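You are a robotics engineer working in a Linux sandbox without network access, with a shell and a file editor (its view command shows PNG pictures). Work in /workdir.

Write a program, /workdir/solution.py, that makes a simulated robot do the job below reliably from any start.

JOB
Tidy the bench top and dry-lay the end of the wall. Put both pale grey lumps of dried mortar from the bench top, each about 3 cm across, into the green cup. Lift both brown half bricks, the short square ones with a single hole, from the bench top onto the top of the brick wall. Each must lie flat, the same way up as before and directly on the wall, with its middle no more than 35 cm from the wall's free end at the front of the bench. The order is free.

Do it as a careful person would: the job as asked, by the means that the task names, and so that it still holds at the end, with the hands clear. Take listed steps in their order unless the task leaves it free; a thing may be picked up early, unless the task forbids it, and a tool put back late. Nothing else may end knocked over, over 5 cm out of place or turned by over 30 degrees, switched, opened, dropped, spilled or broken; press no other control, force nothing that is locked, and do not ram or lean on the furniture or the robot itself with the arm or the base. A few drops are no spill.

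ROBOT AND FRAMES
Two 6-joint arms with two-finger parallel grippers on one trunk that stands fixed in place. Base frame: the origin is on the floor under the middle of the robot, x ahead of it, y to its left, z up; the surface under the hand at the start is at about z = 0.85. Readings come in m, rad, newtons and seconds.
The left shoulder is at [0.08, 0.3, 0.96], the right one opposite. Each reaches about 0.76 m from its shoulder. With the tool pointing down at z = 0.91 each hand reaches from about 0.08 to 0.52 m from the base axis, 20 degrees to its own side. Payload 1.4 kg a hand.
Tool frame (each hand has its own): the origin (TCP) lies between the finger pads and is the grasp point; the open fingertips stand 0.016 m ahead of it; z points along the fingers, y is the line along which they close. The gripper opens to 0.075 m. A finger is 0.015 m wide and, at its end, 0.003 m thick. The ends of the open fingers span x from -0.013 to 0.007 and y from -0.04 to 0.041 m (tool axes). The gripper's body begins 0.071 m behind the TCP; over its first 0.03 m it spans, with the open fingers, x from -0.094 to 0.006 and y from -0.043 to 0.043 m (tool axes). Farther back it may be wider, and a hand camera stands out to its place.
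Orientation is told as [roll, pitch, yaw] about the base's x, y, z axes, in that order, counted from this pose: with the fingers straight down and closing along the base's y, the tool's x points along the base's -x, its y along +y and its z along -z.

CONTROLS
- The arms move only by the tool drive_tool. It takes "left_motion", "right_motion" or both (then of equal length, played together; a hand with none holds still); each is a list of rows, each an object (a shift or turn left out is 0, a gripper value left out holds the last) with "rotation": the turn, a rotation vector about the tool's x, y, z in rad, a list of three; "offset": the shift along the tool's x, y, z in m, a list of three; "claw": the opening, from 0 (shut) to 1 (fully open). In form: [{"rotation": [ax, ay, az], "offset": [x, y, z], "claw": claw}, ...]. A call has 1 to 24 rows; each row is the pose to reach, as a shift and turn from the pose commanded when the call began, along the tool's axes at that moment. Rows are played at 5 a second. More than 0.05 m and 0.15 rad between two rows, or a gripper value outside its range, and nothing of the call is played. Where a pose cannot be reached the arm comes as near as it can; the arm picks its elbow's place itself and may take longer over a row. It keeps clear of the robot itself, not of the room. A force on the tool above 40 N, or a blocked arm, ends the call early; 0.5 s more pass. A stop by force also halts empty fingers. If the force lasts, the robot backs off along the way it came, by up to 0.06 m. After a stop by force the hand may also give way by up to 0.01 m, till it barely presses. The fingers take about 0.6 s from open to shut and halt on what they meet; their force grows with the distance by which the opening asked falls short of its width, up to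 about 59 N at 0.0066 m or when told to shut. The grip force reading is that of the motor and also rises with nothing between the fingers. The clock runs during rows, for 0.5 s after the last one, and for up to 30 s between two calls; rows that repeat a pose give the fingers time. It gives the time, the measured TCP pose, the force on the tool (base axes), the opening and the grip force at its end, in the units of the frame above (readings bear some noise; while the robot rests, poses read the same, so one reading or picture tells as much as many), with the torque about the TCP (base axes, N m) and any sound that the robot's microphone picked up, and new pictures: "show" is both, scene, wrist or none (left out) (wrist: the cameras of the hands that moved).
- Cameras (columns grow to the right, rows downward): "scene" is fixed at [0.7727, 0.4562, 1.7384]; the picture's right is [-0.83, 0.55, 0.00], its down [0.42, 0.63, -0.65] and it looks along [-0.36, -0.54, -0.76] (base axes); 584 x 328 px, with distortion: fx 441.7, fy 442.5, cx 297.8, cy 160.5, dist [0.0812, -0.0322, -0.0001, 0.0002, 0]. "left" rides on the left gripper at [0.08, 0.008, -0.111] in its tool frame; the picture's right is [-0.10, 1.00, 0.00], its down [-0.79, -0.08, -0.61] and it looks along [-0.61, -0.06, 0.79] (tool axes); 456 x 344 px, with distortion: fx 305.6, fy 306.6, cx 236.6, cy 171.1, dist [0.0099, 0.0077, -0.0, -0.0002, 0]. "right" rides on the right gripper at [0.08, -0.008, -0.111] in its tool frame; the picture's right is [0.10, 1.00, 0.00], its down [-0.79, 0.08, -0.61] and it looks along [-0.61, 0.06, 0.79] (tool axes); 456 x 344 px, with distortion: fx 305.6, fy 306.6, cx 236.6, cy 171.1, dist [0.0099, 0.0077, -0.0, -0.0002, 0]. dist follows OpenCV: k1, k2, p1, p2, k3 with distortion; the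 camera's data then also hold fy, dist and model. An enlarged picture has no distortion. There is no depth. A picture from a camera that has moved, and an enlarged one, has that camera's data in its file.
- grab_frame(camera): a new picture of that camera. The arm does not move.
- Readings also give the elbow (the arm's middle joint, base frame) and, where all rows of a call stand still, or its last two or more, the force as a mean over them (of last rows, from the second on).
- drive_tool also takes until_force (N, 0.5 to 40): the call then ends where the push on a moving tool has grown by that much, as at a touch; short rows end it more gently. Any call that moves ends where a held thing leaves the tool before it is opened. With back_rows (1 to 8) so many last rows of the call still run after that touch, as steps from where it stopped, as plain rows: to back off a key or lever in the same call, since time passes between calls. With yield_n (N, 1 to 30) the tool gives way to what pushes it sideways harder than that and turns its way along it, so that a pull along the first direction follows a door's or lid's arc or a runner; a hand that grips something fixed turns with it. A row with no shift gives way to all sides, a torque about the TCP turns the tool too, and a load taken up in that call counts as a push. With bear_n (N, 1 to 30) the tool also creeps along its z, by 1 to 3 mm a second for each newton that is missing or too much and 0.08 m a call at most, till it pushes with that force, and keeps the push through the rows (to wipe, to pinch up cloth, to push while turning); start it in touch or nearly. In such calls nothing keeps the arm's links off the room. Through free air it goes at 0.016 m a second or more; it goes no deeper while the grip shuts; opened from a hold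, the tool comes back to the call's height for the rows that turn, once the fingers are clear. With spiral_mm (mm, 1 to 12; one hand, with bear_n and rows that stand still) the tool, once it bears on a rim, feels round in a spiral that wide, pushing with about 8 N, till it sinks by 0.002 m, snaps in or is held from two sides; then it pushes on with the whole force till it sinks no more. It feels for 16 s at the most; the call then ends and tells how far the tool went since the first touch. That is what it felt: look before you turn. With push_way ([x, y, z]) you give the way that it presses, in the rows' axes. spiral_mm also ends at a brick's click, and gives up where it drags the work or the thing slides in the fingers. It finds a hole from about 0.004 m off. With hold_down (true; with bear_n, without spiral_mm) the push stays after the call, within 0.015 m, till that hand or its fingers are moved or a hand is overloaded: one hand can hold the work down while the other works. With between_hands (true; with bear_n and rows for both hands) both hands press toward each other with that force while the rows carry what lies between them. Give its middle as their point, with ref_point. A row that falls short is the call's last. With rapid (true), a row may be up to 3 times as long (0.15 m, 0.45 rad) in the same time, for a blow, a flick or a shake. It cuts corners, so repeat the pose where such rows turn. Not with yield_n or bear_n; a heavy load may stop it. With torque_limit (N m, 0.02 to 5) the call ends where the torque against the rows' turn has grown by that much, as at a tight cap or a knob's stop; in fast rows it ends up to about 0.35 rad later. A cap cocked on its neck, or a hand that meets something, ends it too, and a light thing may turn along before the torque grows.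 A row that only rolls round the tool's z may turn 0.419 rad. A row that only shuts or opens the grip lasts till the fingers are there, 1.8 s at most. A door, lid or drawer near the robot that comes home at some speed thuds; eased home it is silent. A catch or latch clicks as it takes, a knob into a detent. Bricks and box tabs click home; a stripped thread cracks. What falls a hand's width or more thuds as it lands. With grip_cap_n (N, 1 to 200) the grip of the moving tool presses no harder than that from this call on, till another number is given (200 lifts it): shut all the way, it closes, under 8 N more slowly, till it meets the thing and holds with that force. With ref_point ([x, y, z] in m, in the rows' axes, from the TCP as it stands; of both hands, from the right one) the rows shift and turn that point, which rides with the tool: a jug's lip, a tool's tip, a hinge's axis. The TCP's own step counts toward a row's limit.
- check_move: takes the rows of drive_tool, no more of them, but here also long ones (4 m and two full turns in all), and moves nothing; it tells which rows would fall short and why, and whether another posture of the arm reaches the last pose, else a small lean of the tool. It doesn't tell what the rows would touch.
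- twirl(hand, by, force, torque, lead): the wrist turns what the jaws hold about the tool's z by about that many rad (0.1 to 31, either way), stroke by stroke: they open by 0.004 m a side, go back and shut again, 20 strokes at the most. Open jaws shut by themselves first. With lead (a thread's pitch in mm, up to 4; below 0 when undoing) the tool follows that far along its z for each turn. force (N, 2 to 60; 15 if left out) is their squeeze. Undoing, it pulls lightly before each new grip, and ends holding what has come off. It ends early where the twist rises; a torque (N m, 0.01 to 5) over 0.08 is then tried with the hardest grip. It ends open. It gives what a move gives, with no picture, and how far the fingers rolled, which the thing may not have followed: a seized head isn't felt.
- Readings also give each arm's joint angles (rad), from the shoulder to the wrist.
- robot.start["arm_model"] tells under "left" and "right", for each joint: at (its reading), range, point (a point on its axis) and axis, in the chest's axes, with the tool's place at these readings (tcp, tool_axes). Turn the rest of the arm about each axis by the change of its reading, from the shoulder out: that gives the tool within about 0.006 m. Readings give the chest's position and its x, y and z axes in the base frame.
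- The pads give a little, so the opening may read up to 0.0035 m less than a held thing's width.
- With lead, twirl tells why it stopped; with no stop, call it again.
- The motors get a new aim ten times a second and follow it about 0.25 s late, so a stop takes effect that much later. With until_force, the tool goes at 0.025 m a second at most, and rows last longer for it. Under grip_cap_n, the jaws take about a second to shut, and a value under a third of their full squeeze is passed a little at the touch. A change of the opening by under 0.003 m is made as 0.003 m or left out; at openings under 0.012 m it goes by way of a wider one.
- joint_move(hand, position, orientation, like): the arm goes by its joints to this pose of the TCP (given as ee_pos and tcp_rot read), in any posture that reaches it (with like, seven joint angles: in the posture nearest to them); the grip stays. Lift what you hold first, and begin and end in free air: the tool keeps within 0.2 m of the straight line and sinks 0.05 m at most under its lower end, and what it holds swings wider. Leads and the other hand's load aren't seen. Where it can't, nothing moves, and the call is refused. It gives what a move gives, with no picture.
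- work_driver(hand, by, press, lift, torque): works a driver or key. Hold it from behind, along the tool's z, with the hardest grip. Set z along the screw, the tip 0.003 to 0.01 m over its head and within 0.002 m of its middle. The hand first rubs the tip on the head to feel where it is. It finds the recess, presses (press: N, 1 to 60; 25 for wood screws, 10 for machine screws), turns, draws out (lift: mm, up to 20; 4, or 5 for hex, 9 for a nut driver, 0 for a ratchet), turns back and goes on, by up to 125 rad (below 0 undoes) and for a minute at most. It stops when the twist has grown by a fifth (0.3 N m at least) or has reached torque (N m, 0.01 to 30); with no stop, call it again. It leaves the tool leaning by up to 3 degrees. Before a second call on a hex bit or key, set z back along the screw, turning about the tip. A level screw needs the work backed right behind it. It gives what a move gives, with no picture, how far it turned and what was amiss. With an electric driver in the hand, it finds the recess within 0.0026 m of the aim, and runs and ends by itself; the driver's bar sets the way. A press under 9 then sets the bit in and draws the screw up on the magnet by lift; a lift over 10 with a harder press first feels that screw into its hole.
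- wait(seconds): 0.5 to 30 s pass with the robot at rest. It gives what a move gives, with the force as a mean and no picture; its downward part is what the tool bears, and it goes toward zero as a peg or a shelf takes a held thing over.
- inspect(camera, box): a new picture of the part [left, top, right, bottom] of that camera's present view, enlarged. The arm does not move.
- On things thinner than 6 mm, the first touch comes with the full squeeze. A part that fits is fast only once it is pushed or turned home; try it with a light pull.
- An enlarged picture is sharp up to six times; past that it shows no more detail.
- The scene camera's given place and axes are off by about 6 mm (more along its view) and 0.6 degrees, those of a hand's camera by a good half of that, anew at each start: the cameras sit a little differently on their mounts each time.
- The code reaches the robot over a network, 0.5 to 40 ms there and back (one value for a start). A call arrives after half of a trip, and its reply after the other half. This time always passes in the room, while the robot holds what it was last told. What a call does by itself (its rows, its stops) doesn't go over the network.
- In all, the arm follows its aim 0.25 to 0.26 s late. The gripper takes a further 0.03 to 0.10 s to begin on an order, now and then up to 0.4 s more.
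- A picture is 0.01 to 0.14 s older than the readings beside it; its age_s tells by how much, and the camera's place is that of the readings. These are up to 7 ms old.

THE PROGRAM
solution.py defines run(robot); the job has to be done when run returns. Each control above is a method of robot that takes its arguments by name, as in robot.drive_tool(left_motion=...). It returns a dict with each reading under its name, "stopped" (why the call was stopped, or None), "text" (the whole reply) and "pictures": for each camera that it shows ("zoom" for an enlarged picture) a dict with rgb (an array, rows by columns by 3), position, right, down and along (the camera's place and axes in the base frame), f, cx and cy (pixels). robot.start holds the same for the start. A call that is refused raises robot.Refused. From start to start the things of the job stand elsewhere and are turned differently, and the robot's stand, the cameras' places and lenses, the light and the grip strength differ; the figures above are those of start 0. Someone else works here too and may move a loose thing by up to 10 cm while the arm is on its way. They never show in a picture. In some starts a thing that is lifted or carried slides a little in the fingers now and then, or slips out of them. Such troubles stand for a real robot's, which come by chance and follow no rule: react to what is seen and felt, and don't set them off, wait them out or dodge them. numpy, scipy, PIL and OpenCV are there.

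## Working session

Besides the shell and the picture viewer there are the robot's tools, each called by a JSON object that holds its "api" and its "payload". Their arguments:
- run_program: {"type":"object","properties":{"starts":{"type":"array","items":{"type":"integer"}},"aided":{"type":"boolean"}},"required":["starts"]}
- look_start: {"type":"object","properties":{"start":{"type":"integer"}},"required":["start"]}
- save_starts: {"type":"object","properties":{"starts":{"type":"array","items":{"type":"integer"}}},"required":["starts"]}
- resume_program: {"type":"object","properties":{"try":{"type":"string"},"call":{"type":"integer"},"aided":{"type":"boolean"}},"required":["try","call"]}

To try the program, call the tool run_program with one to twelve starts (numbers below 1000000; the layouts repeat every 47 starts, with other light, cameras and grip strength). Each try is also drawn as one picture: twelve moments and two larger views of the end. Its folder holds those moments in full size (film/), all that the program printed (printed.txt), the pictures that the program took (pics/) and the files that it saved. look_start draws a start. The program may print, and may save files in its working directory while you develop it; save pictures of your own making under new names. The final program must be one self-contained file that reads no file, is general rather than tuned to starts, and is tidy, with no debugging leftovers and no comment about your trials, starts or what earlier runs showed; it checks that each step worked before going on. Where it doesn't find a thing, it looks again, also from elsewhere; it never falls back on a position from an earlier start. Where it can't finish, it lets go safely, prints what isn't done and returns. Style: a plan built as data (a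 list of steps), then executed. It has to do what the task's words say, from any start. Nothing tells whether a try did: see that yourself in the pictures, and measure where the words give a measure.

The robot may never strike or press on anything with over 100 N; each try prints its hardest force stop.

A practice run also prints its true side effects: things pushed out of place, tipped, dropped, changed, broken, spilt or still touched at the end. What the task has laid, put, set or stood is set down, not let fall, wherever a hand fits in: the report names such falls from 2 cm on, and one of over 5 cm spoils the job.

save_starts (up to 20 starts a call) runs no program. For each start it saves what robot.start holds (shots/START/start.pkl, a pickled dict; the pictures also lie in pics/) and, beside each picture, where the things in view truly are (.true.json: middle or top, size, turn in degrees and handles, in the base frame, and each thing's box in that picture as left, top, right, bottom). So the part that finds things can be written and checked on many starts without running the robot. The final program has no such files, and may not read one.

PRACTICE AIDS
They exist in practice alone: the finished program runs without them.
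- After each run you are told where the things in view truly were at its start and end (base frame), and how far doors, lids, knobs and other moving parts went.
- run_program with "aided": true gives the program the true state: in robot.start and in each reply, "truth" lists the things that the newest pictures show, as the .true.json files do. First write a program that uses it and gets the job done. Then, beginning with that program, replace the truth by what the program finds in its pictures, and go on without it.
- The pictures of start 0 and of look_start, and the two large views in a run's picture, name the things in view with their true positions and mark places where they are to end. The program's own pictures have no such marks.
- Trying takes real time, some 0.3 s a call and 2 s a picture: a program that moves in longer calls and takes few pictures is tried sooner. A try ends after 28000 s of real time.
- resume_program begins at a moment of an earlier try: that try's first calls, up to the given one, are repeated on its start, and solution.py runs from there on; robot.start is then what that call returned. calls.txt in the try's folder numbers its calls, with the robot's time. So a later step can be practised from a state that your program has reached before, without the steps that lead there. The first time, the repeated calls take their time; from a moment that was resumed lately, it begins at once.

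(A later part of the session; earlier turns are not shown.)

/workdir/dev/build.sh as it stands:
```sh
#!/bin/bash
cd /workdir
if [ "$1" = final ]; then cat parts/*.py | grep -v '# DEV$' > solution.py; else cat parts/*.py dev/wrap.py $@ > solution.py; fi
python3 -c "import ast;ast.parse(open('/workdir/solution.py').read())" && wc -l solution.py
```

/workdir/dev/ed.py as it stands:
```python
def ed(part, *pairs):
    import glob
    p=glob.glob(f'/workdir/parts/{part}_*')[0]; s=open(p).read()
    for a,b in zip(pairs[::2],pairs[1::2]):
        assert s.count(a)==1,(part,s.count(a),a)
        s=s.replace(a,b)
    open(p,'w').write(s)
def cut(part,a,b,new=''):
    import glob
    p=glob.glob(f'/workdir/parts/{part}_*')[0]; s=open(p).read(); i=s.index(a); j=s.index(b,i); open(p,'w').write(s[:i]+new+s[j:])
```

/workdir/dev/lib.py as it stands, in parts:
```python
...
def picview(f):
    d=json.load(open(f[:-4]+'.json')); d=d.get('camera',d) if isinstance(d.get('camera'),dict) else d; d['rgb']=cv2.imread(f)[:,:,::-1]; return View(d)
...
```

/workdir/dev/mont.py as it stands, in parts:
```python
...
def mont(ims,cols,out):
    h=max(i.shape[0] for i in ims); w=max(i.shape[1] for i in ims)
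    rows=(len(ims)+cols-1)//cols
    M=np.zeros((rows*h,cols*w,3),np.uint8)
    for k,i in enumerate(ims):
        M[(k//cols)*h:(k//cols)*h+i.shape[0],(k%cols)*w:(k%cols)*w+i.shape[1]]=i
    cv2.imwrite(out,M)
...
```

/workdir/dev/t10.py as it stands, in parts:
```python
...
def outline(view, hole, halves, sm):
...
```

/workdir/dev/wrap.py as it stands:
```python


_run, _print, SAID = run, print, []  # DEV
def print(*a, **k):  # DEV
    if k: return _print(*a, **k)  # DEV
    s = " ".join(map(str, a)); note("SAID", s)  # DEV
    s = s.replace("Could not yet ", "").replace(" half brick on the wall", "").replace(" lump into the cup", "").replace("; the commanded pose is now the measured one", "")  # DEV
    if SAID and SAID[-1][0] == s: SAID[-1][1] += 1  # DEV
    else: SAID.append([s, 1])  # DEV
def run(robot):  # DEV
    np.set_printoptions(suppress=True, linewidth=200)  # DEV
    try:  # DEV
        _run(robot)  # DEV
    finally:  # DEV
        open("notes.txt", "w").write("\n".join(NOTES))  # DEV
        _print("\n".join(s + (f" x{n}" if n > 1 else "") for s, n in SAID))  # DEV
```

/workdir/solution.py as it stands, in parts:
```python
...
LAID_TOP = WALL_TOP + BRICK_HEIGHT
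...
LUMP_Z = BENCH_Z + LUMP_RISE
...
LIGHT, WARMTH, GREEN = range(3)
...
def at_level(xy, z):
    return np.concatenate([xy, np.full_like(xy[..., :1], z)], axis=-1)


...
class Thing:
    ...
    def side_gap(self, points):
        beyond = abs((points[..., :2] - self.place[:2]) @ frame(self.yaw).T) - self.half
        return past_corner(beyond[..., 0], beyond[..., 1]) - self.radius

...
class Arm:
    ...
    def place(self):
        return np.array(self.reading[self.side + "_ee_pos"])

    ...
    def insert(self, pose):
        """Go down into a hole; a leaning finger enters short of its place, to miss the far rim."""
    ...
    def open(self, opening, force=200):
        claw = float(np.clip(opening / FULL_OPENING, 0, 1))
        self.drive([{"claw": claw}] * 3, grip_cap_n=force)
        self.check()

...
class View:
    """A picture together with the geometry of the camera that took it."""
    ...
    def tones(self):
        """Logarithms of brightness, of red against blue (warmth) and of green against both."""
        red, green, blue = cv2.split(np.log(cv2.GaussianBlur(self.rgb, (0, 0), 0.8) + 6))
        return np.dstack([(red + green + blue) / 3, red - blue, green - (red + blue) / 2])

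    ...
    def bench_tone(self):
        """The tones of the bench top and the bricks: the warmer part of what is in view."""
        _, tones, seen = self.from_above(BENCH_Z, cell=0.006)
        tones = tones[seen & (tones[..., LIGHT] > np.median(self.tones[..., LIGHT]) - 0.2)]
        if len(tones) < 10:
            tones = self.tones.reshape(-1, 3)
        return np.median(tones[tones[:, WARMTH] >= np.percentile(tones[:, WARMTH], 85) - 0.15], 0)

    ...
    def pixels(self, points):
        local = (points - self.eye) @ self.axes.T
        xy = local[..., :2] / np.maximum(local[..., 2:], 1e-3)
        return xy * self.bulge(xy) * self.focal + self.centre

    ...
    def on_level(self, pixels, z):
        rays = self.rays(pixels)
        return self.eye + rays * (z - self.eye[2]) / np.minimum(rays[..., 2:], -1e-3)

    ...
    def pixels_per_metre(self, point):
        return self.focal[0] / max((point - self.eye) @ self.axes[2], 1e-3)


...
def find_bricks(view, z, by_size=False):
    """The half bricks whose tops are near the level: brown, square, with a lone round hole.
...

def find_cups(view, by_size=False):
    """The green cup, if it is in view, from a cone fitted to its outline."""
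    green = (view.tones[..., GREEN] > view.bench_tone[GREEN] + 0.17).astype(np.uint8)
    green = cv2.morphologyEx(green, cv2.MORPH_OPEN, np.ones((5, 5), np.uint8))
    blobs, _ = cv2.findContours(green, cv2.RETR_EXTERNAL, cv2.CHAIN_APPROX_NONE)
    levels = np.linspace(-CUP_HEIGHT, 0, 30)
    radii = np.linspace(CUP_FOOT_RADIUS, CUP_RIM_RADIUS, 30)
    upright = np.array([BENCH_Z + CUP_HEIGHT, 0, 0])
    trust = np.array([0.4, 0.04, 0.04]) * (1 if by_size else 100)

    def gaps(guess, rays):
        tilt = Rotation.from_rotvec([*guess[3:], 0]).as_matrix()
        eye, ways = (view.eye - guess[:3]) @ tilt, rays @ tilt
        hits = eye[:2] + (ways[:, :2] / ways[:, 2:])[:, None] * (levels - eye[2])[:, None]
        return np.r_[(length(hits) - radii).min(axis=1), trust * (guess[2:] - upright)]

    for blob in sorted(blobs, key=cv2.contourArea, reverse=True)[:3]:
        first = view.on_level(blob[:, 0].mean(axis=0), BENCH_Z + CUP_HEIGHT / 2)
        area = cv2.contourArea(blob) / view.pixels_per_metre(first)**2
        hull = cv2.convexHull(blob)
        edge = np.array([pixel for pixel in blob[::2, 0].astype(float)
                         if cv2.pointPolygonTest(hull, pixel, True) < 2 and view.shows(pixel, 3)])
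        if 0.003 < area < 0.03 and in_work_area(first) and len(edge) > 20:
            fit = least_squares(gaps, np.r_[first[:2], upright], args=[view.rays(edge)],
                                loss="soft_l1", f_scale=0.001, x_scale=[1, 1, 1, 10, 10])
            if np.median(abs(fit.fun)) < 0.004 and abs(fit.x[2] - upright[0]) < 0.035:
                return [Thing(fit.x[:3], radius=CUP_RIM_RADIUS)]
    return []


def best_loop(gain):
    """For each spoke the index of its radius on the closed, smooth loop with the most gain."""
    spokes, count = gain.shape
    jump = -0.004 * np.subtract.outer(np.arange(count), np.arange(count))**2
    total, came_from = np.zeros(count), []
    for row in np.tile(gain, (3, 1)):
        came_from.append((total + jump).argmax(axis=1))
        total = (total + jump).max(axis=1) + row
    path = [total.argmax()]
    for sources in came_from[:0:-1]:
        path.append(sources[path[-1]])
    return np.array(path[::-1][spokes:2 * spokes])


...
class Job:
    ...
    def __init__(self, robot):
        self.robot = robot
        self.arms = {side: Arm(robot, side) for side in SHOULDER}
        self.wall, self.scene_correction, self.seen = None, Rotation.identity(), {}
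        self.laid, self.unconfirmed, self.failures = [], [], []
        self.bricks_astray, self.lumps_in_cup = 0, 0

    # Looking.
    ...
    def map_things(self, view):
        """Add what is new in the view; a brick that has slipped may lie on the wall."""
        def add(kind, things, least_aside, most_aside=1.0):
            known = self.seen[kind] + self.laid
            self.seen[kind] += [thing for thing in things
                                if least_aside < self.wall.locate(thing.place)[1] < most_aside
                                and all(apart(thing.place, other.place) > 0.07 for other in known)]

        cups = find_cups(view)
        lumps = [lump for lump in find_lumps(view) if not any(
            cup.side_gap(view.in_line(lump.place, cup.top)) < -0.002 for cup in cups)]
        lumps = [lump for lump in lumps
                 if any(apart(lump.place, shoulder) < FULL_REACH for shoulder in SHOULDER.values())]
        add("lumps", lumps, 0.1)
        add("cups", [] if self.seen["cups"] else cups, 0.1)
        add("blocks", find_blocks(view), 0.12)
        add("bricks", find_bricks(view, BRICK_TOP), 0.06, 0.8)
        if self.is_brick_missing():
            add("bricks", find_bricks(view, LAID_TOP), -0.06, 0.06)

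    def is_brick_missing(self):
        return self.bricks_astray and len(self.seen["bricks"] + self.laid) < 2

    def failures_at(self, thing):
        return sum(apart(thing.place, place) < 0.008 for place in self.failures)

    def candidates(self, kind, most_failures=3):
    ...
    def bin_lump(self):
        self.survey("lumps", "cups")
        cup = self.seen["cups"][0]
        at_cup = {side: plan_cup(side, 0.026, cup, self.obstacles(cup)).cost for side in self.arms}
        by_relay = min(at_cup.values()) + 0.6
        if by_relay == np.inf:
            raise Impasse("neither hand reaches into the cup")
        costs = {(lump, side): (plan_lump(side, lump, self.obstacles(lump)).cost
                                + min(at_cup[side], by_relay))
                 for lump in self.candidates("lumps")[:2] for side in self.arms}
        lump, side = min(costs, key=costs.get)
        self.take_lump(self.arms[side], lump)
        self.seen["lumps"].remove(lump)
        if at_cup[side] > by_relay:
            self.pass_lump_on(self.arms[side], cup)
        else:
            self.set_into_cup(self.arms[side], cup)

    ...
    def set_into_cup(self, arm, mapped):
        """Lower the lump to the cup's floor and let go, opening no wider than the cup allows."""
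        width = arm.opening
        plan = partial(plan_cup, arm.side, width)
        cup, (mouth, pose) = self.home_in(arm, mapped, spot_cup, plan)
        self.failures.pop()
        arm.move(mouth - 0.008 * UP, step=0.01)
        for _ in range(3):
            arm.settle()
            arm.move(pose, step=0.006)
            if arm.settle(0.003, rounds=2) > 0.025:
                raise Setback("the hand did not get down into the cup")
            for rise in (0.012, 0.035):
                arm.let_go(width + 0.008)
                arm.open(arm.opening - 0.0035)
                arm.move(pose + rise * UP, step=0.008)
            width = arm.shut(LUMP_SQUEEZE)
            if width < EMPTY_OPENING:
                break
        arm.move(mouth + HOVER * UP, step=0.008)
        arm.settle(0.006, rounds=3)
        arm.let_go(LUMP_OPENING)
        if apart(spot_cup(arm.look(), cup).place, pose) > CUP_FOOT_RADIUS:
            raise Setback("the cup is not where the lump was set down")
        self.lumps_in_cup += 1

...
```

{"api": "run_program", "payload": {"starts": [30,31,32,33,34,35,36,37,38,39,40,41]}}

```text
start 30: the program ran to its end; ended at 251 s after 180 calls; force stops 0; side effects: none; picture: runs/055_start30/film.png
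truly, at the start (base frame, m): mortar dropping middle [0.449, 0.168, 0.86], turned -157.0 degrees; mixing cup middle [0.508, 0.352, 0.893], turned -87.0 degrees; mortar dropping middle [0.517, 0.07, 0.858], turned 105.0 degrees; half brick middle [0.46, -0.218, 0.878], turned 80.0 degrees; brick wall top top [0.55, -0.391, 0.894], turned -90.0 degrees; half brick middle [0.463, -0.033, 0.878], turned 25.0 degrees; mortared block middle [0.656, 0.335, 0.887], turned -88.0 degrees; concrete block middle [0.656, 0.08, 0.878], turned -87.0 degrees
truly, at the end (base frame, m): mortar dropping middle [0.505, 0.352, 0.864], turned -164.0 degrees; mixing cup middle [0.508, 0.352, 0.893], turned -87.0 degrees; mortar dropping middle [0.533, 0.368, 0.864], turned 74.0 degrees; half brick middle [0.541, -0.38, 0.922], turned 91.0 degrees; half brick middle [0.423, -0.384, 0.922], turned 1.0 degrees
The job is done.

start 31: the program ran to its end; ended at 265 s after 201 calls; force stops 0; side effects: none; picture: runs/055_start31/film.png
truly, at the start (base frame, m): mortar dropping middle [0.42, 0.066, 0.86], turned -59.0 degrees; mixing cup middle [0.508, 0.346, 0.893], turned 74.0 degrees; mortar dropping middle [0.485, 0.056, 0.858], turned -36.0 degrees; half brick middle [0.48, -0.17, 0.878], turned -77.0 degrees; half brick middle [0.58, -0.03, 0.878], turned -90.0 degrees; mortared block middle [0.695, 0.335, 0.887], turned -88.0 degrees; concrete block middle [0.695, 0.08, 0.878], turned -87.0 degrees
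truly, at the end (base frame, m): mortar dropping middle [0.494, 0.345, 0.871], turned -11.0 degrees; mixing cup middle [0.509, 0.347, 0.893], turned 73.0 degrees; mortar dropping middle [0.51, 0.348, 0.862], turned 2.0 degrees; half brick middle [0.49, -0.399, 0.922], turned -88.0 degrees; half brick middle [0.375, -0.395, 0.922], turned -87.0 degrees
truly, parts that move: emergency stop slides from 0 (shut) to 8 (open) mm: 0 at the start, 0 to 0 on the way, 0 at the end
The job is done.

start 32: the program ran to its end; ended at 313 s after 225 calls; force stops 0; side effects: none; picture: runs/055_start32/film.png
truly, at the start (base frame, m): mortar dropping middle [0.523, 0.109, 0.86], turned 75.0 degrees; mixing cup middle [0.575, 0.338, 0.893], turned -168.0 degrees; mortar dropping middle [0.609, 0.099, 0.858], turned 66.0 degrees; half brick middle [0.575, -0.205, 0.878], turned -99.0 degrees; brick wall top top [0.55, -0.391, 0.894], turned -90.0 degrees; half brick middle [0.467, -0.049, 0.878], turned -37.0 degrees; mortared block middle [0.715, 0.309, 0.887], turned -88.0 degrees; concrete block middle [0.715, 0.054, 0.878], turned -87.0 degrees; face brick middle [0.715, 0.564, 0.878], turned -94.0 degrees
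truly, at the end (base frame, m): mortar dropping middle [0.586, 0.34, 0.864], turned 163.0 degrees; mixing cup middle [0.575, 0.338, 0.893], turned -168.0 degrees; mortar dropping middle [0.588, 0.342, 0.879], turned 77.0 degrees; half brick middle [0.542, -0.39, 0.922], turned -92.0 degrees; half brick middle [0.424, -0.388, 0.922], turned -91.0 degrees
truly, parts that move: emergency stop slides from 0 (shut) to 8 (open) mm: 0 at the start, 0 to 0 on the way, 0 at the end; agitator switch turns from -40 (shut) to 40 (open) degrees: -40 at the start, -40 to -40 on the way, -40 at the end
Could not yet lay one half brick on the wall: stopped in row 7 (right hand): the held thing left the tool; the commanded pose is now the measured one
The job is done.

start 33: the program ran to its end; ended at 342 s after 247 calls; force stops 0; side effects: none; picture: runs/055_start33/film.png
truly, at the start (base frame, m): mortar dropping middle [0.492, 0.023, 0.86], turned 112.0 degrees; mixing cup middle [0.572, 0.306, 0.893], turned 172.0 degrees; mortar dropping middle [0.502, 0.157, 0.858], turned -69.0 degrees; half brick middle [0.533, -0.127, 0.878], turned -143.0 degrees; brick wall top top [0.55, -0.391, 0.894], turned -90.0 degrees; half brick middle [0.604, 0.012, 0.878], turned 158.0 degrees; concrete block middle [0.773, 0.08, 0.878], turned -87.0 degrees
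truly, at the end (base frame, m): mortar dropping middle [0.582, 0.289, 0.868], turned 148.0 degrees; mixing cup middle [0.572, 0.307, 0.893], turned 170.0 degrees; mortar dropping middle [0.589, 0.309, 0.862], turned -15.0 degrees; half brick middle [0.543, -0.388, 0.922], turned -178.0 degrees; half brick middle [0.424, -0.39, 0.922], turned 92.0 degrees
truly, parts that move: emergency stop slides from 0 (shut) to 8 (open) mm: 0 at the start, 0 to 0 on the way, 0 at the end; agitator switch turns from -40 (shut) to 40 (open) degrees: -40 at the start, -40 to -40 on the way, -40 at the end
The job is done.

start 34: the program ran to its end; ended at 272 s after 191 calls; force stops 0; side effects: none; picture: runs/055_start34/film.png
truly, at the start (base frame, m): mortar dropping middle [0.437, 0.097, 0.86], turned 10.0 degrees; mixing cup middle [0.5, 0.257, 0.893], turned -140.0 degrees; mortar dropping middle [0.378, 0.006, 0.858], turned 25.0 degrees; half brick middle [0.488, -0.214, 0.878], turned -37.0 degrees; brick wall top top [0.55, -0.441, 0.894], turned -90.0 degrees; half brick middle [0.508, -0.057, 0.878], turned -106.0 degrees; mortared block middle [0.639, 0.285, 0.887], turned -88.0 degrees; concrete block middle [0.639, 0.03, 0.878], turned -87.0 degrees; face brick middle [0.639, 0.54, 0.878], turned -94.0 degrees
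truly, at the end (base frame, m): mortar dropping middle [0.498, 0.258, 0.864], turned 4.0 degrees; mixing cup middle [0.499, 0.258, 0.893], turned -138.0 degrees; mortar dropping middle [0.519, 0.237, 0.86], turned 65.0 degrees; half brick middle [0.542, -0.442, 0.922], turned -90.0 degrees; half brick middle [0.422, -0.441, 0.922], turned -180.0 degrees
The job is done.

start 35: the program ran to its end; ended at 327 s after 237 calls; force stops 0; side effects: none; picture: runs/055_start35/film.png
truly, at the start (base frame, m): mortar dropping middle [0.494, 0.094, 0.86], turned -106.0 degrees; mixing cup middle [0.506, 0.197, 0.893], turned 160.0 degrees; mortar dropping middle [0.557, 0.089, 0.858], turned -56.0 degrees; half brick middle [0.441, -0.149, 0.878], turned -12.0 degrees; brick wall top top [0.55, -0.391, 0.894], turned -90.0 degrees; half brick middle [0.531, -0.008, 0.878], turned -117.0 degrees; mortared block middle [0.664, 0.335, 0.887], turned -88.0 degrees; concrete block middle [0.664, 0.08, 0.878], turned -87.0 degrees
truly, at the end (base frame, m): mortar dropping middle [0.505, 0.2, 0.864], turned -67.0 degrees; mixing cup middle [0.507, 0.197, 0.893], turned 159.0 degrees; mortar dropping middle [0.477, 0.195, 0.86], turned -80.0 degrees; half brick middle [0.547, -0.388, 0.922], turned -2.0 degrees; half brick middle [0.426, -0.388, 0.922], turned 178.0 degrees
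Could not yet lay the other half brick on the wall: stopped in row 10 (right hand): the held thing left the tool; the commanded pose is now the measured one
The job is done.

start 36: the program ran to its end; ended at 291 s after 214 calls; force stops 0; side effects: none; picture: runs/055_start36/film.png
truly, at the start (base frame, m): mortar dropping middle [0.437, 0.083, 0.86], turned -7.0 degrees; mixing cup middle [0.46, 0.192, 0.893], turned -118.0 degrees; mortar dropping middle [0.524, 0.099, 0.858], turned 1.0 degrees; half brick middle [0.385, -0.206, 0.878], turned 52.0 degrees; brick wall top top [0.5, -0.441, 0.894], turned -90.0 degrees; half brick middle [0.475, -0.056, 0.878], turned -93.0 degrees; mortared block middle [0.612, 0.285, 0.887], turned -88.0 degrees; face brick middle [0.612, 0.54, 0.878], turned -94.0 degrees; concrete block middle [0.612, 0.03, 0.878], turned -87.0 degrees
truly, at the end (base frame, m): mortar dropping middle [0.473, 0.191, 0.864], turned 34.0 degrees; mixing cup middle [0.46, 0.192, 0.893], turned -118.0 degrees; mortar dropping middle [0.467, 0.188, 0.88], turned 1.0 degrees; half brick middle [0.482, -0.435, 0.922], turned 0.0 degrees; half brick middle [0.363, -0.436, 0.922], turned -90.0 degrees
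The job is done.

start 37: the program ran to its end; ended at 371 s after 246 calls; force stops 0; side effects: none; picture: runs/055_start37/film.png
truly, at the start (base frame, m): mortar dropping middle [0.42, -0.097, 0.86], turned 130.0 degrees; mixing cup middle [0.361, 0.201, 0.893], turned -124.0 degrees; mortar dropping middle [0.433, 0.073, 0.858], turned -58.0 degrees; half brick middle [0.492, -0.264, 0.878], turned 161.0 degrees; brick wall top top [0.5, -0.441, 0.894], turned -90.0 degrees; half brick middle [0.511, -0.027, 0.878], turned -90.0 degrees; mortared block middle [0.632, 0.285, 0.887], turned -88.0 degrees; face brick middle [0.632, 0.54, 0.878], turned -94.0 degrees; concrete block middle [0.632, 0.03, 0.878], turned -87.0 degrees; jointing iron middle [0.742, 0.607, 0.864], turned 88.0 degrees; brick trowel middle [0.843, 0.066, 0.883], turned -22.0 degrees
truly, at the end (base frame, m): mortar dropping middle [0.361, 0.203, 0.864], turned 164.0 degrees; mixing cup middle [0.362, 0.201, 0.893], turned -123.0 degrees; half brick middle [0.479, -0.438, 0.922], turned 179.0 degrees; brick wall top top [0.5, -0.441, 0.894], turned -90.0 degrees; half brick middle [0.363, -0.44, 0.922], turned -90.0 degrees
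Could not yet put one lump into the cup: stopped in row 12 (left hand): the held thing left the tool; the commanded pose is now the measured one
Could not yet put the other lump into the cup: no view shows any lumps that could be tried
Could not yet put the other lump into the cup: no view shows any lumps that could be tried
Not done, or not confirmed: put the other lump into the cup

start 38: the program ran to its end; ended at 262 s after 183 calls; force stops 0; side effects: none; picture: runs/055_start38/film.png
truly, at the start (base frame, m): mortar dropping middle [0.394, 0.017, 0.86], turned -101.0 degrees; mixing cup middle [0.479, 0.177, 0.893], turned -92.0 degrees; mortar dropping middle [0.527, 0.051, 0.858], turned -22.0 degrees; half brick middle [0.513, -0.24, 0.878], turned 155.0 degrees; brick wall top top [0.5, -0.491, 0.894], turned -90.0 degrees; half brick middle [0.413, -0.094, 0.878], turned -37.0 degrees; mortared block middle [0.628, 0.235, 0.887], turned -88.0 degrees; face brick middle [0.628, 0.49, 0.878], turned -94.0 degrees; concrete block middle [0.628, -0.02, 0.878], turned -87.0 degrees; jointing iron middle [0.738, 0.557, 0.864], turned 88.0 degrees
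truly, at the end (base frame, m): mortar dropping middle [0.481, 0.177, 0.864], turned -43.0 degrees; mixing cup middle [0.479, 0.177, 0.893], turned -92.0 degrees; mortar dropping middle [0.482, 0.173, 0.879], turned -32.0 degrees; half brick middle [0.471, -0.491, 0.922], turned 179.0 degrees; brick wall top top [0.5, -0.491, 0.894], turned -90.0 degrees; half brick middle [0.353, -0.49, 0.922], turned -91.0 degrees
The job is done.

start 39: the program ran to its end; ended at 294 s after 213 calls; force stops 0; side effects: none; picture: runs/055_start39/film.png
truly, at the start (base frame, m): mortar dropping middle [0.453, -0.03, 0.86], turned 0.0 degrees; mixing cup middle [0.44, 0.117, 0.893], turned -154.0 degrees; mortar dropping middle [0.481, 0.014, 0.858], turned -141.0 degrees; half brick middle [0.544, -0.266, 0.878], turned -80.0 degrees; brick wall top top [0.5, -0.491, 0.894], turned -90.0 degrees; half brick middle [0.414, -0.128, 0.878], turned 25.0 degrees; mortared block middle [0.64, 0.235, 0.887], turned -88.0 degrees; face brick middle [0.64, 0.49, 0.878], turned -94.0 degrees; concrete block middle [0.64, -0.02, 0.878], turned -87.0 degrees
truly, at the end (base frame, m): mortar dropping middle [0.442, 0.121, 0.864], turned -50.0 degrees; mixing cup middle [0.442, 0.119, 0.893], turned -156.0 degrees; mortar dropping middle [0.416, 0.104, 0.862], turned 110.0 degrees; half brick middle [0.475, -0.492, 0.922], turned -91.0 degrees; half brick middle [0.361, -0.493, 0.922], turned 0.0 degrees
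The job is done.

start 40: the program ran to its end; ended at 393 s after 280 calls; force stops 0; side effects: none; picture: runs/055_start40/film.png
truly, at the start (base frame, m): mortar dropping middle [0.454, 0.039, 0.86], turned 126.0 degrees; mixing cup middle [0.568, 0.204, 0.893], turned 19.0 degrees; mortar dropping middle [0.462, 0.122, 0.858], turned -46.0 degrees; half brick middle [0.643, -0.215, 0.878], turned 155.0 degrees; brick wall top top [0.6, -0.441, 0.894], turned -90.0 degrees; half brick middle [0.522, -0.087, 0.878], turned -10.0 degrees; mortared block middle [0.71, 0.285, 0.887], turned -88.0 degrees; face brick middle [0.71, 0.54, 0.878], turned -94.0 degrees; concrete block middle [0.71, 0.03, 0.878], turned -87.0 degrees
truly, at the end (base frame, m): mortar dropping middle [0.582, 0.197, 0.864], turned 150.0 degrees; mixing cup middle [0.569, 0.201, 0.893], turned 23.0 degrees; mortar dropping middle [0.594, 0.213, 0.865], turned -58.0 degrees; half brick middle [0.475, -0.439, 0.922], turned -180.0 degrees; half brick middle [0.592, -0.439, 0.922], turned 0.0 degrees
Could not yet lay the other half brick on the wall: it is no longer where it was mapped
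Could not yet put the other lump into the cup: the hand's camera does not show the cup
The job is done.

start 41: the program ran to its end; ended at 277 s after 201 calls; force stops 0; side effects: none; picture: runs/055_start41/film.png
truly, at the start (base frame, m): mortar dropping middle [0.563, 0.037, 0.86], turned -39.0 degrees; mixing cup middle [0.513, 0.231, 0.893], turned 81.0 degrees; mortar dropping middle [0.437, 0.015, 0.858], turned -144.0 degrees; half brick middle [0.593, -0.266, 0.878], turned -6.0 degrees; brick wall top top [0.55, -0.441, 0.894], turned -90.0 degrees; half brick middle [0.506, -0.117, 0.878], turned 143.0 degrees; mortared block middle [0.715, 0.249, 0.887], turned -88.0 degrees; concrete block middle [0.715, -0.006, 0.878], turned -87.0 degrees
truly, at the end (base frame, m): mortar dropping middle [0.487, 0.228, 0.864], turned -110.0 degrees; mixing cup middle [0.512, 0.231, 0.893], turned 79.0 degrees; mortar dropping middle [0.514, 0.235, 0.862], turned -177.0 degrees; half brick middle [0.535, -0.439, 0.922], turned 4.0 degrees; half brick middle [0.419, -0.441, 0.922], turned 93.0 degrees
The job is done.
```

View /workdir/runs/055_start37/film.png

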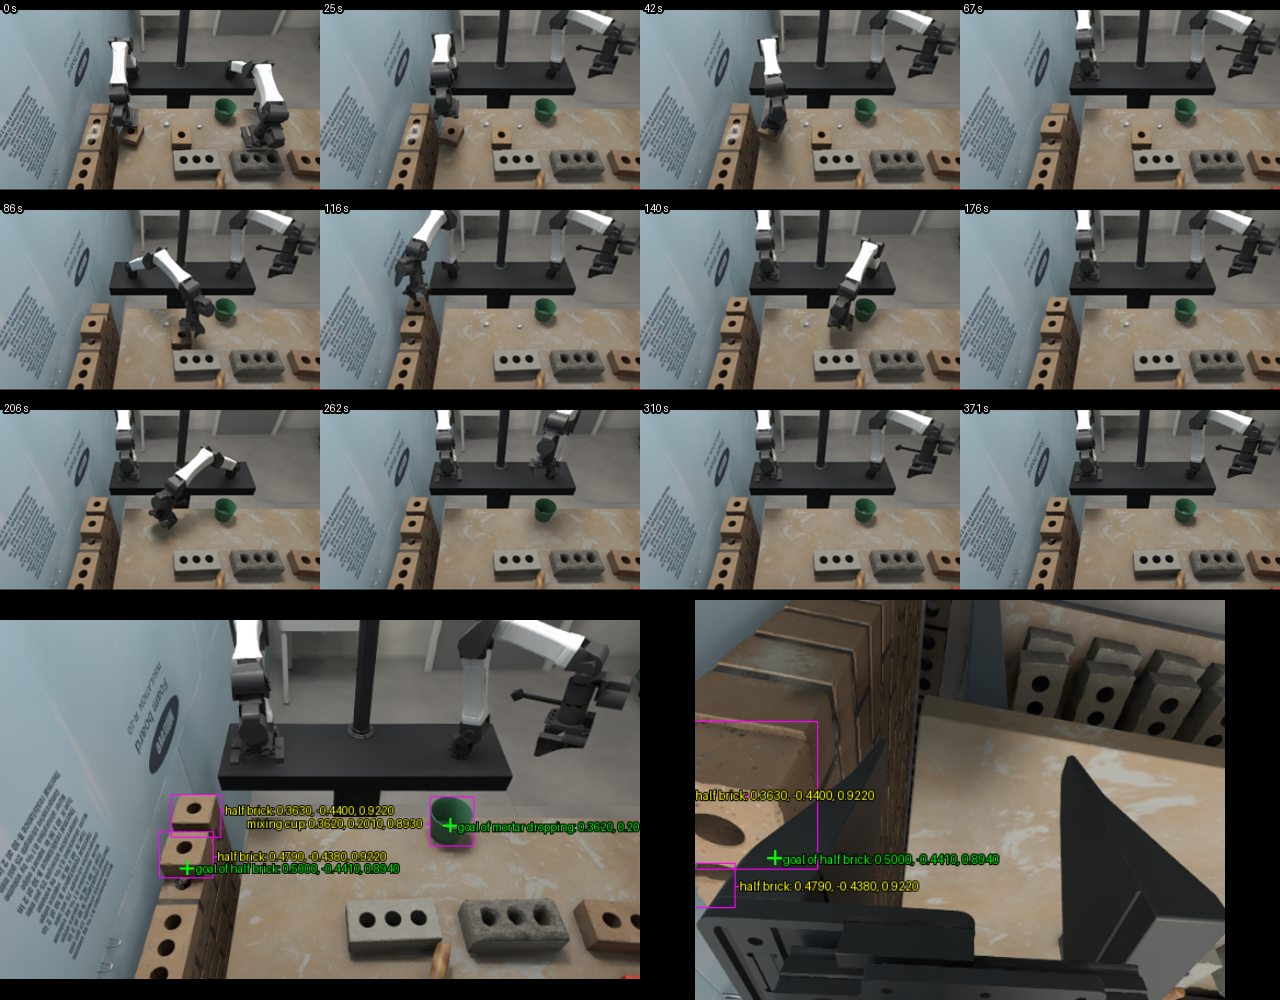

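```bash
cd /workdir; grep -n "held thing\|thud" -B12 -A6 runs/055_start37/calls.txt | cut -c1-220 | head -60; ls runs/055_start37/pics/*.png | xargs -n1 basename | tr '\n' ' '; cat dev/mont.py
```

```text
000_left.png 000_right.png 000_scene.png 006_zoom.png 007_zoom.png 008_zoom.png 009_zoom.png 012_right.png 014_right.png 019_zoom.png 020_zoom.png 021_zoom.png 022_zoom.png 025_right.png 028_right.png 053_right.png 058_zoom.png 059_zoom.png 060_zoom.png 061_zoom.png 063_right.png 068_right.png 070_right.png 100_right.png 104_zoom.png 105_zoom.png 106_zoom.png 107_zoom.png 111_left.png 114_left.png 117_left.png 127_left.png 144_zoom.png 145_zoom.png 146_zoom.png 147_zoom.png 152_left.png 156_left.png 161_left.png 169_left.png 183_left.png 185_left.png 187_left.png 202_left.png 206_zoom.png 207_zoom.png 208_zoom.png 209_zoom.png 212_right.png 218_left.png 223_right.png 229_left.png 234_right.png 241_left.png 246_zoom.png 247_zoom.png 248_zoom.png 249_zoom.png 252_right.png 257_left.png 263_right.png 268_left.png 274_right.png 280_left.png import sys,cv2,numpy as np,pickle
def mont(ims,cols,out):
    h=max(i.shape[0] for i in ims); w=max(i.shape[1] for i in ims)
    rows=(len(ims)+cols-1)//cols
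    M=np.zeros((rows*h,cols*w,3),np.uint8)
    for k,i in enumerate(ims):
        M[(k//cols)*h:(k//cols)*h+i.shape[0],(k%cols)*w:(k%cols)*w+i.shape[1]]=i
    cv2.imwrite(out,M)
if __name__=='__main__':
    a,b=int(sys.argv[1]),int(sys.argv[2])
    ims=[]
    for s in range(a,b):
        d=pickle.load(open(f'shots/{s}/start.pkl','rb'))
        im=np.ascontiguousarray(np.array(d['pictures'][sys.argv[3]]['rgb'],np.uint8)[:,:,::-1])
        cv2.putText(im,str(s),(5,20),0,0.7,(0,255,255),2)
        ims.append(im)
    mont(ims,3,sys.argv[4])
```

```bash
cd /workdir; awk 'NR>=100 && NR<=128' runs/055_start37/calls.txt | cut -c1-260; cd dev; python3 - <<'EOF'
import cv2
from mont import mont
d='/workdir/runs/055_start37/pics/'
ims=[]
for n in ['127_left','183_left','185_left','187_left','202_left','218_left','229_left','241_left','212_right']:
    im=cv2.imread(d+n+'.png'); cv2.putText(im,n,(5,20),0,0.6,(0,255,255),2); ims.append(im)
mont(ims,3,'m.png')
EOF
```

```text
100 141.4 s drive_tool
101 142.4 s drive_tool
102 143.3 s drive_tool
103 145.4 s drive_tool
104 147.4 s drive_tool
105 147.4 s grab_frame
106 149.5 s drive_tool
107 150.4 s drive_tool
108 151.4 s drive_tool
109 152.3 s drive_tool
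110 153.2 s drive_tool
111 154.2 s drive_tool
112 156.3 s drive_tool
113 160.0 s drive_tool
114 161.2 s drive_tool
115 162.9 s drive_tool
116 166.0 s drive_tool
117 167.5 s wait
118 172.1 s drive_tool
119 172.8 s joint_move
120 172.8 s inspect
121 172.8 s inspect
122 172.9 s inspect
123 172.9 s inspect
124 176.0 s drive_tool
125 181.6 s drive_tool
126 182.5 s drive_tool
127 182.5 s grab_frame
128 185.3 s drive_tool
```

View /workdir/dev/m.png

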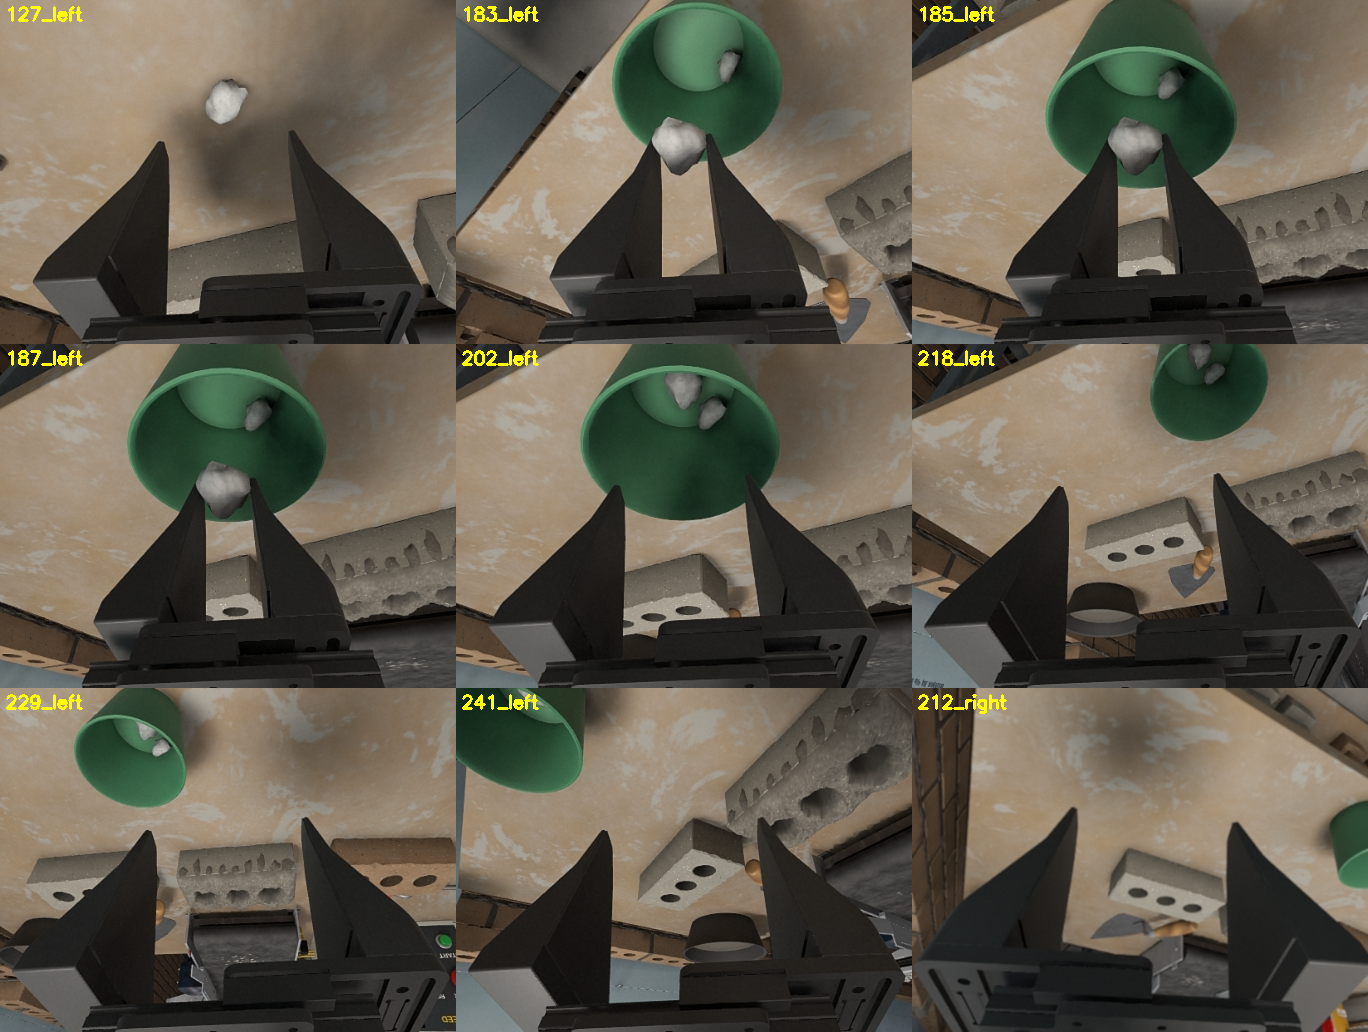

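```bash
cd /workdir/dev; cat lib.py | head -40; cat > c2.py <<'EOF'
import sys,glob,json,cv2,numpy as np
sys.path.insert(0,'/workdir')
import solution as S
from multiprocessing import Pool
def load(p):
    j=json.load(open(p[:-4]+'.json')); j['rgb']=cv2.imread(p)[:,:,::-1]; return S.View(j)
def islands(view,cup):
    green=(view.tones[...,S.GREEN]>view.bench_tone[S.GREEN]+0.17).astype(np.uint8)
    blobs,links=cv2.findContours(green,cv2.RETR_CCOMP,cv2.CHAIN_APPROX_NONE)
    scale=view.pixels_per_metre(cup.place-[0,0,S.CUP_HEIGHT-0.015])
    return sorted([round(cv2.contourArea(b)/scale**2*1e4,1) for b,l in zip(blobs,links[0]) if l[3]>=0 and cv2.contourArea(b)/scale**2>2e-5],reverse=True)
def one(d):
    out=[]
    ps=sorted(glob.glob(d+'/pics/*.png'))
    grp=[]
    for p in ps[3:]+['zoom']:
        if 'zoom' in p:
            if grp: out.append(grp); grp=[]
            continue
        if 'left' not in p: continue
        v=load(p); c=S.find_cups(v,True)
        if c and np.hypot(*(v.pixels(c[0].place)-[228,130]))<90: grp.append(islands(v,c[0]))
    return d.split('/')[-1],out
if __name__=='__main__':
    ds=sorted(glob.glob('/workdir/runs/05[345]_*'))
    with Pool(4) as P:
        for n,o in P.map(one,ds): print(n[4:],[(g[0],g[-1]) for g in o])
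EOF
python3 c2.py
```

```text
import sys,pickle,glob,os; sys.path.insert(0,'/workdir/dev')
from mont import mont
exec(compile(''.join(open(f).read() for f in sorted(glob.glob('/workdir/parts/*.py'))),'sol','exec'))
np.set_printoptions(precision=3,suppress=True,linewidth=170)
def mkview(d):
    v=View.__new__(View); v.__dict__.update(d); v.rgb=v.rgb.astype(np.float32); return v
def dataset():
    for f in sorted(glob.glob('/workdir/runs/*/data.pkl'),key=lambda f:int(f.split('start')[1].split('/')[0])):
        D=pickle.load(open(f,'rb')); D['name']=f.split('start')[1].split('/')[0]
        for v in D['views']: v['v']=mkview(v['view'])
        yield D
def things(D,n): return [t for t in D['truth'] if t['name']==n]
def bgr(x): return np.ascontiguousarray(np.clip(x,0,255).astype(np.uint8)[:,:,::-1])
import json
def picview(f):
    d=json.load(open(f[:-4]+'.json')); d=d.get('camera',d) if isinstance(d.get('camera'),dict) else d; d['rgb']=cv2.imread(f)[:,:,::-1]; return View(d)
def tool_of(v,side='left'):
    s=1 if side=='left' else -1
    C=np.array([[-0.10*s,1,0],[-0.79,-0.08*s,-0.61],[-0.61,-0.06*s,0.79]]); R=v.axes.T@C
    return v.eye-R@[0.08,0.008*s,-0.111],R
start235 [([], [np.float64(2.4)]), ([np.float64(1.9)], [])]
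start236 [([], [np.float64(5.4)]), ([np.float64(5.5)], [np.float64(7.2)])]
start237 [([], [np.float64(0.8)]), ([np.float64(1.0)], [np.float64(6.1), np.float64(1.1)])]
start238 [([], [np.float64(3.2)]), ([np.float64(2.6)], [np.float64(5.0), np.float64(2.8)])]
start239 [([], []), ([np.float64(4.2)], [np.float64(6.8)])]
start240 [([], []), ([np.float64(1.7)], [])]
start241 [([], [np.float64(5.3)]), ([np.float64(6.3)], [np.float64(5.9)])]
start242 [([], [np.float64(3.0)]), ([np.float64(4.0)], [np.float64(3.9)])]
start243 [([], []), ([np.float64(0.7)], [])]
start244 [([], []), ([np.float64(1.3)], [np.float64(2.4)])]
start245 [([], [np.float64(4.6)]), ([np.float64(5.9)], [np.float64(5.7)])]
start246 [([], [np.float64(3.4)]), ([np.float64(5.0)], [np.float64(3.7), np.float64(2.3)])]
start247 []
start248 [([], [np.float64(0.5)]), ([], [np.float64(6.3)])]
start249 [([], [np.float64(5.4)]), ([np.float64(4.7)], [np.float64(5.5)])]
start250 [([], []), ([np.float64(0.8)], [])]
start251 [([], [np.float64(4.3)]), ([np.float64(6.6)], [np.float64(4.0)])]
start252 [([], [np.float64(3.1)]), ([np.float64(3.5)], [np.float64(3.3)])]
start253 [([], [np.float64(3.7)]), ([np.float64(5.9)], [np.float64(4.0), np.float64(1.3)])]
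start254 [([], [np.float64(4.0)]), ([np.float64(4.5)], [np.float64(6.5)])]
start255 [([], [np.float64(5.0)]), ([np.float64(5.1)], [])]
start256 [([], [np.float64(2.9)]), ([np.float64(3.8)], [np.float64(5.1)])]
start257 [([], [np.float64(2.3)]), ([np.float64(5.3)], [np.float64(4.2)])]
start258 [([], [np.float64(2.4)]), ([np.float64(4.3)], [np.float64(4.7), np.float64(2.8)])]
start30 [([], [np.float64(3.2)]), ([np.float64(5.1)], [np.float64(5.8)])]
start31 [([], [np.float64(2.5)]), ([np.float64(3.8)], [np.float64(4.5)])]
start32 [([np.float64(0.2)], [np.float64(3.0)]), ([np.float64(2.4), np.float64(0.2), np.float64(0.2)], [np.float64(5.0)])]
start33 [([], [np.float64(3.4)]), ([np.float64(3.0)], [])]
start34 [([], [np.float64(3.0)]), ([np.float64(4.2)], [np.float64(6.8)])]
start35 [([], [np.float64(5.7)]), ([np.float64(5.3)], [np.float64(5.7)])]
start36 [([], []), ([np.float64(5.8)], [np.float64(6.7)])]
start37 [([np.float64(3.1)], [np.float64(4.7), np.float64(2.9)])]
start38 [([], [np.float64(5.0)]), ([np.float64(5.7)], [])]
start39 [([], [np.float64(5.7)]), ([np.float64(5.7)], [np.float64(5.4), np.float64(1.3)])]
start40 [([], []), ([np.float64(3.8)], [np.float64(3.8)]), ([np.float64(4.1)], [])]
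start41 [([], [np.float64(3.0)]), ([np.float64(3.5)], [np.float64(2.8)])]
```

```bash
cd /workdir/dev; cp -r ../parts parts_055; cat > r.py <<'EOF'
from ed import *
ed(6, '''def find_cups(view, by_size=False):
    """The green cup, if it is in view, from a cone fitted to its outline."""
    green = (view.tones[..., GREEN] > view.bench_tone[GREEN] + 0.17).astype(np.uint8)
    green = cv2.morphologyEx(green, cv2.MORPH_OPEN, np.ones((5, 5), np.uint8))
''', '''def green_mask(view):
    return (view.tones[..., GREEN] > view.bench_tone[GREEN] + 0.17).astype(np.uint8)


def find_cups(view, by_size=False):
    """The green cup, if it is in view, from a cone fitted to its outline."""
    green = cv2.morphologyEx(green_mask(view), cv2.MORPH_OPEN, np.ones((5, 5), np.uint8))
''', '''def best_loop(gain):
''', '''def count_in_cup(view, cup):
    """How many lumps show as islands in the cup's green; there may be more."""
    blobs, links = cv2.findContours(green_mask(view), cv2.RETR_CCOMP, cv2.CHAIN_APPROX_NONE)
    least = (0.01 * view.pixels_per_metre(at_level(cup.place[:2], LUMP_Z)))**2
    islands = [blob[:, 0].mean(axis=0) for blob, parent in zip(blobs, links[0, :, 3])
               if parent >= 0 and cv2.contourArea(blob) > least]
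    return sum(cup.side_gap(view.on_level(island, cup.top)) < 0 for island in islands)


def best_loop(gain):
''')
ed(8, '''        self.bricks_astray, self.lumps_in_cup = 0, 0
''', '''        self.bricks_astray, self.lumps_taken, self.lumps_in_cup = 0, 0, 0
''', '''            add("bricks", find_bricks(view, LAID_TOP), -0.06, 0.06)
''', '''            add("bricks", find_bricks(view, LAID_TOP), -0.06, 0.06)
        for cup in cups:
            self.recount(view, cup, most=self.lumps_taken)

    def recount(self, view, cup, most):
        """Count a lump that has slipped out of the hand, if it is seen in the cup."""
        self.lumps_in_cup = max(self.lumps_in_cup, min(count_in_cup(view, cup), most))
''', '''        self.seen["lumps"].remove(lump)
''', '''        self.seen["lumps"].remove(lump)
        self.lumps_taken += 1
''', '''        self.failures.pop()
''', '''        self.failures.pop()
        self.recount(arm.view, cup, most=self.lumps_taken - 1)
''')
EOF
python3 r.py; cat > c3.py <<'EOF'
from lib import *
from multiprocessing import Pool
def one(d):
    out=''
    for p in sorted(glob.glob(d+'/pics/*.png'))[3:]:
        v=picview(p); c=find_cups(v,'zoom' not in p)
        if c: out+=('z' if 'zoom' in p else '')+str(count_in_cup(v,c[0]))+' '
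    return d.split('/')[-1][9:],out
if __name__=='__main__':
    with Pool(4) as P:
        for n,o in P.map(one,sorted(glob.glob('/workdir/runs/05[45]_*'))): print(n,o.replace('z0 ',''))
EOF
python3 c3.py; cd ..; dev/build.sh final; awk 'length>100' solution.py
```

```text
247 0 0 0 0 0 0 0 1 0 0 
248 0 0 0 0 0 0 0 z1 z1 0 0 0 1 
249 0 0 0 0 1 z1 z1 1 1 1 1 
250 0 0 0 0 0 0 0 0 0 z1 z1 0 0 1 0 0 
251 0 0 0 0 1 0 1 1 1 1 
252 0 0 0 1 1 1 1 1 
253 0 0 0 0 1 1 0 0 2 
254 0 0 0 1 0 1 0 1 1 
255 0 0 0 0 0 1 0 1 1 1 0 
256 0 0 0 0 1 1 1 1 1 
257 0 0 0 0 0 0 1 z1 0 0 0 1 0 1 1 
258 0 0 0 1 1 1 1 2 
30 0 0 0 0 0 0 1 1 0 1 1 
31 0 0 0 1 z1 z1 1 1 1 1 
32 0 0 0 1 1 1 1 1 
33 0 0 0 0 0 0 1 1 1 0 0 
34 0 0 0 0 0 0 0 0 1 1 0 1 1 
35 0 0 0 0 0 0 0 1 1 0 0 0 0 1 1 1 1 
36 0 0 0 0 0 0 0 z1 1 0 1 1 1 1 
37 0 1 1 1 2 z1 z1 0 1 2 0 1 z1 z1 0 1 2 0 1 
38 0 0 0 0 0 1 0 1 1 1 0 
39 0 0 0 0 0 0 0 0 0 1 1 0 0 0 1 1 1 2 
40 0 0 0 0 0 0 z1 0 1 z1 1 1 1 0 0 
41 0 0 0 1 z1 z1 1 1 1 1 
1541 solution.py
```

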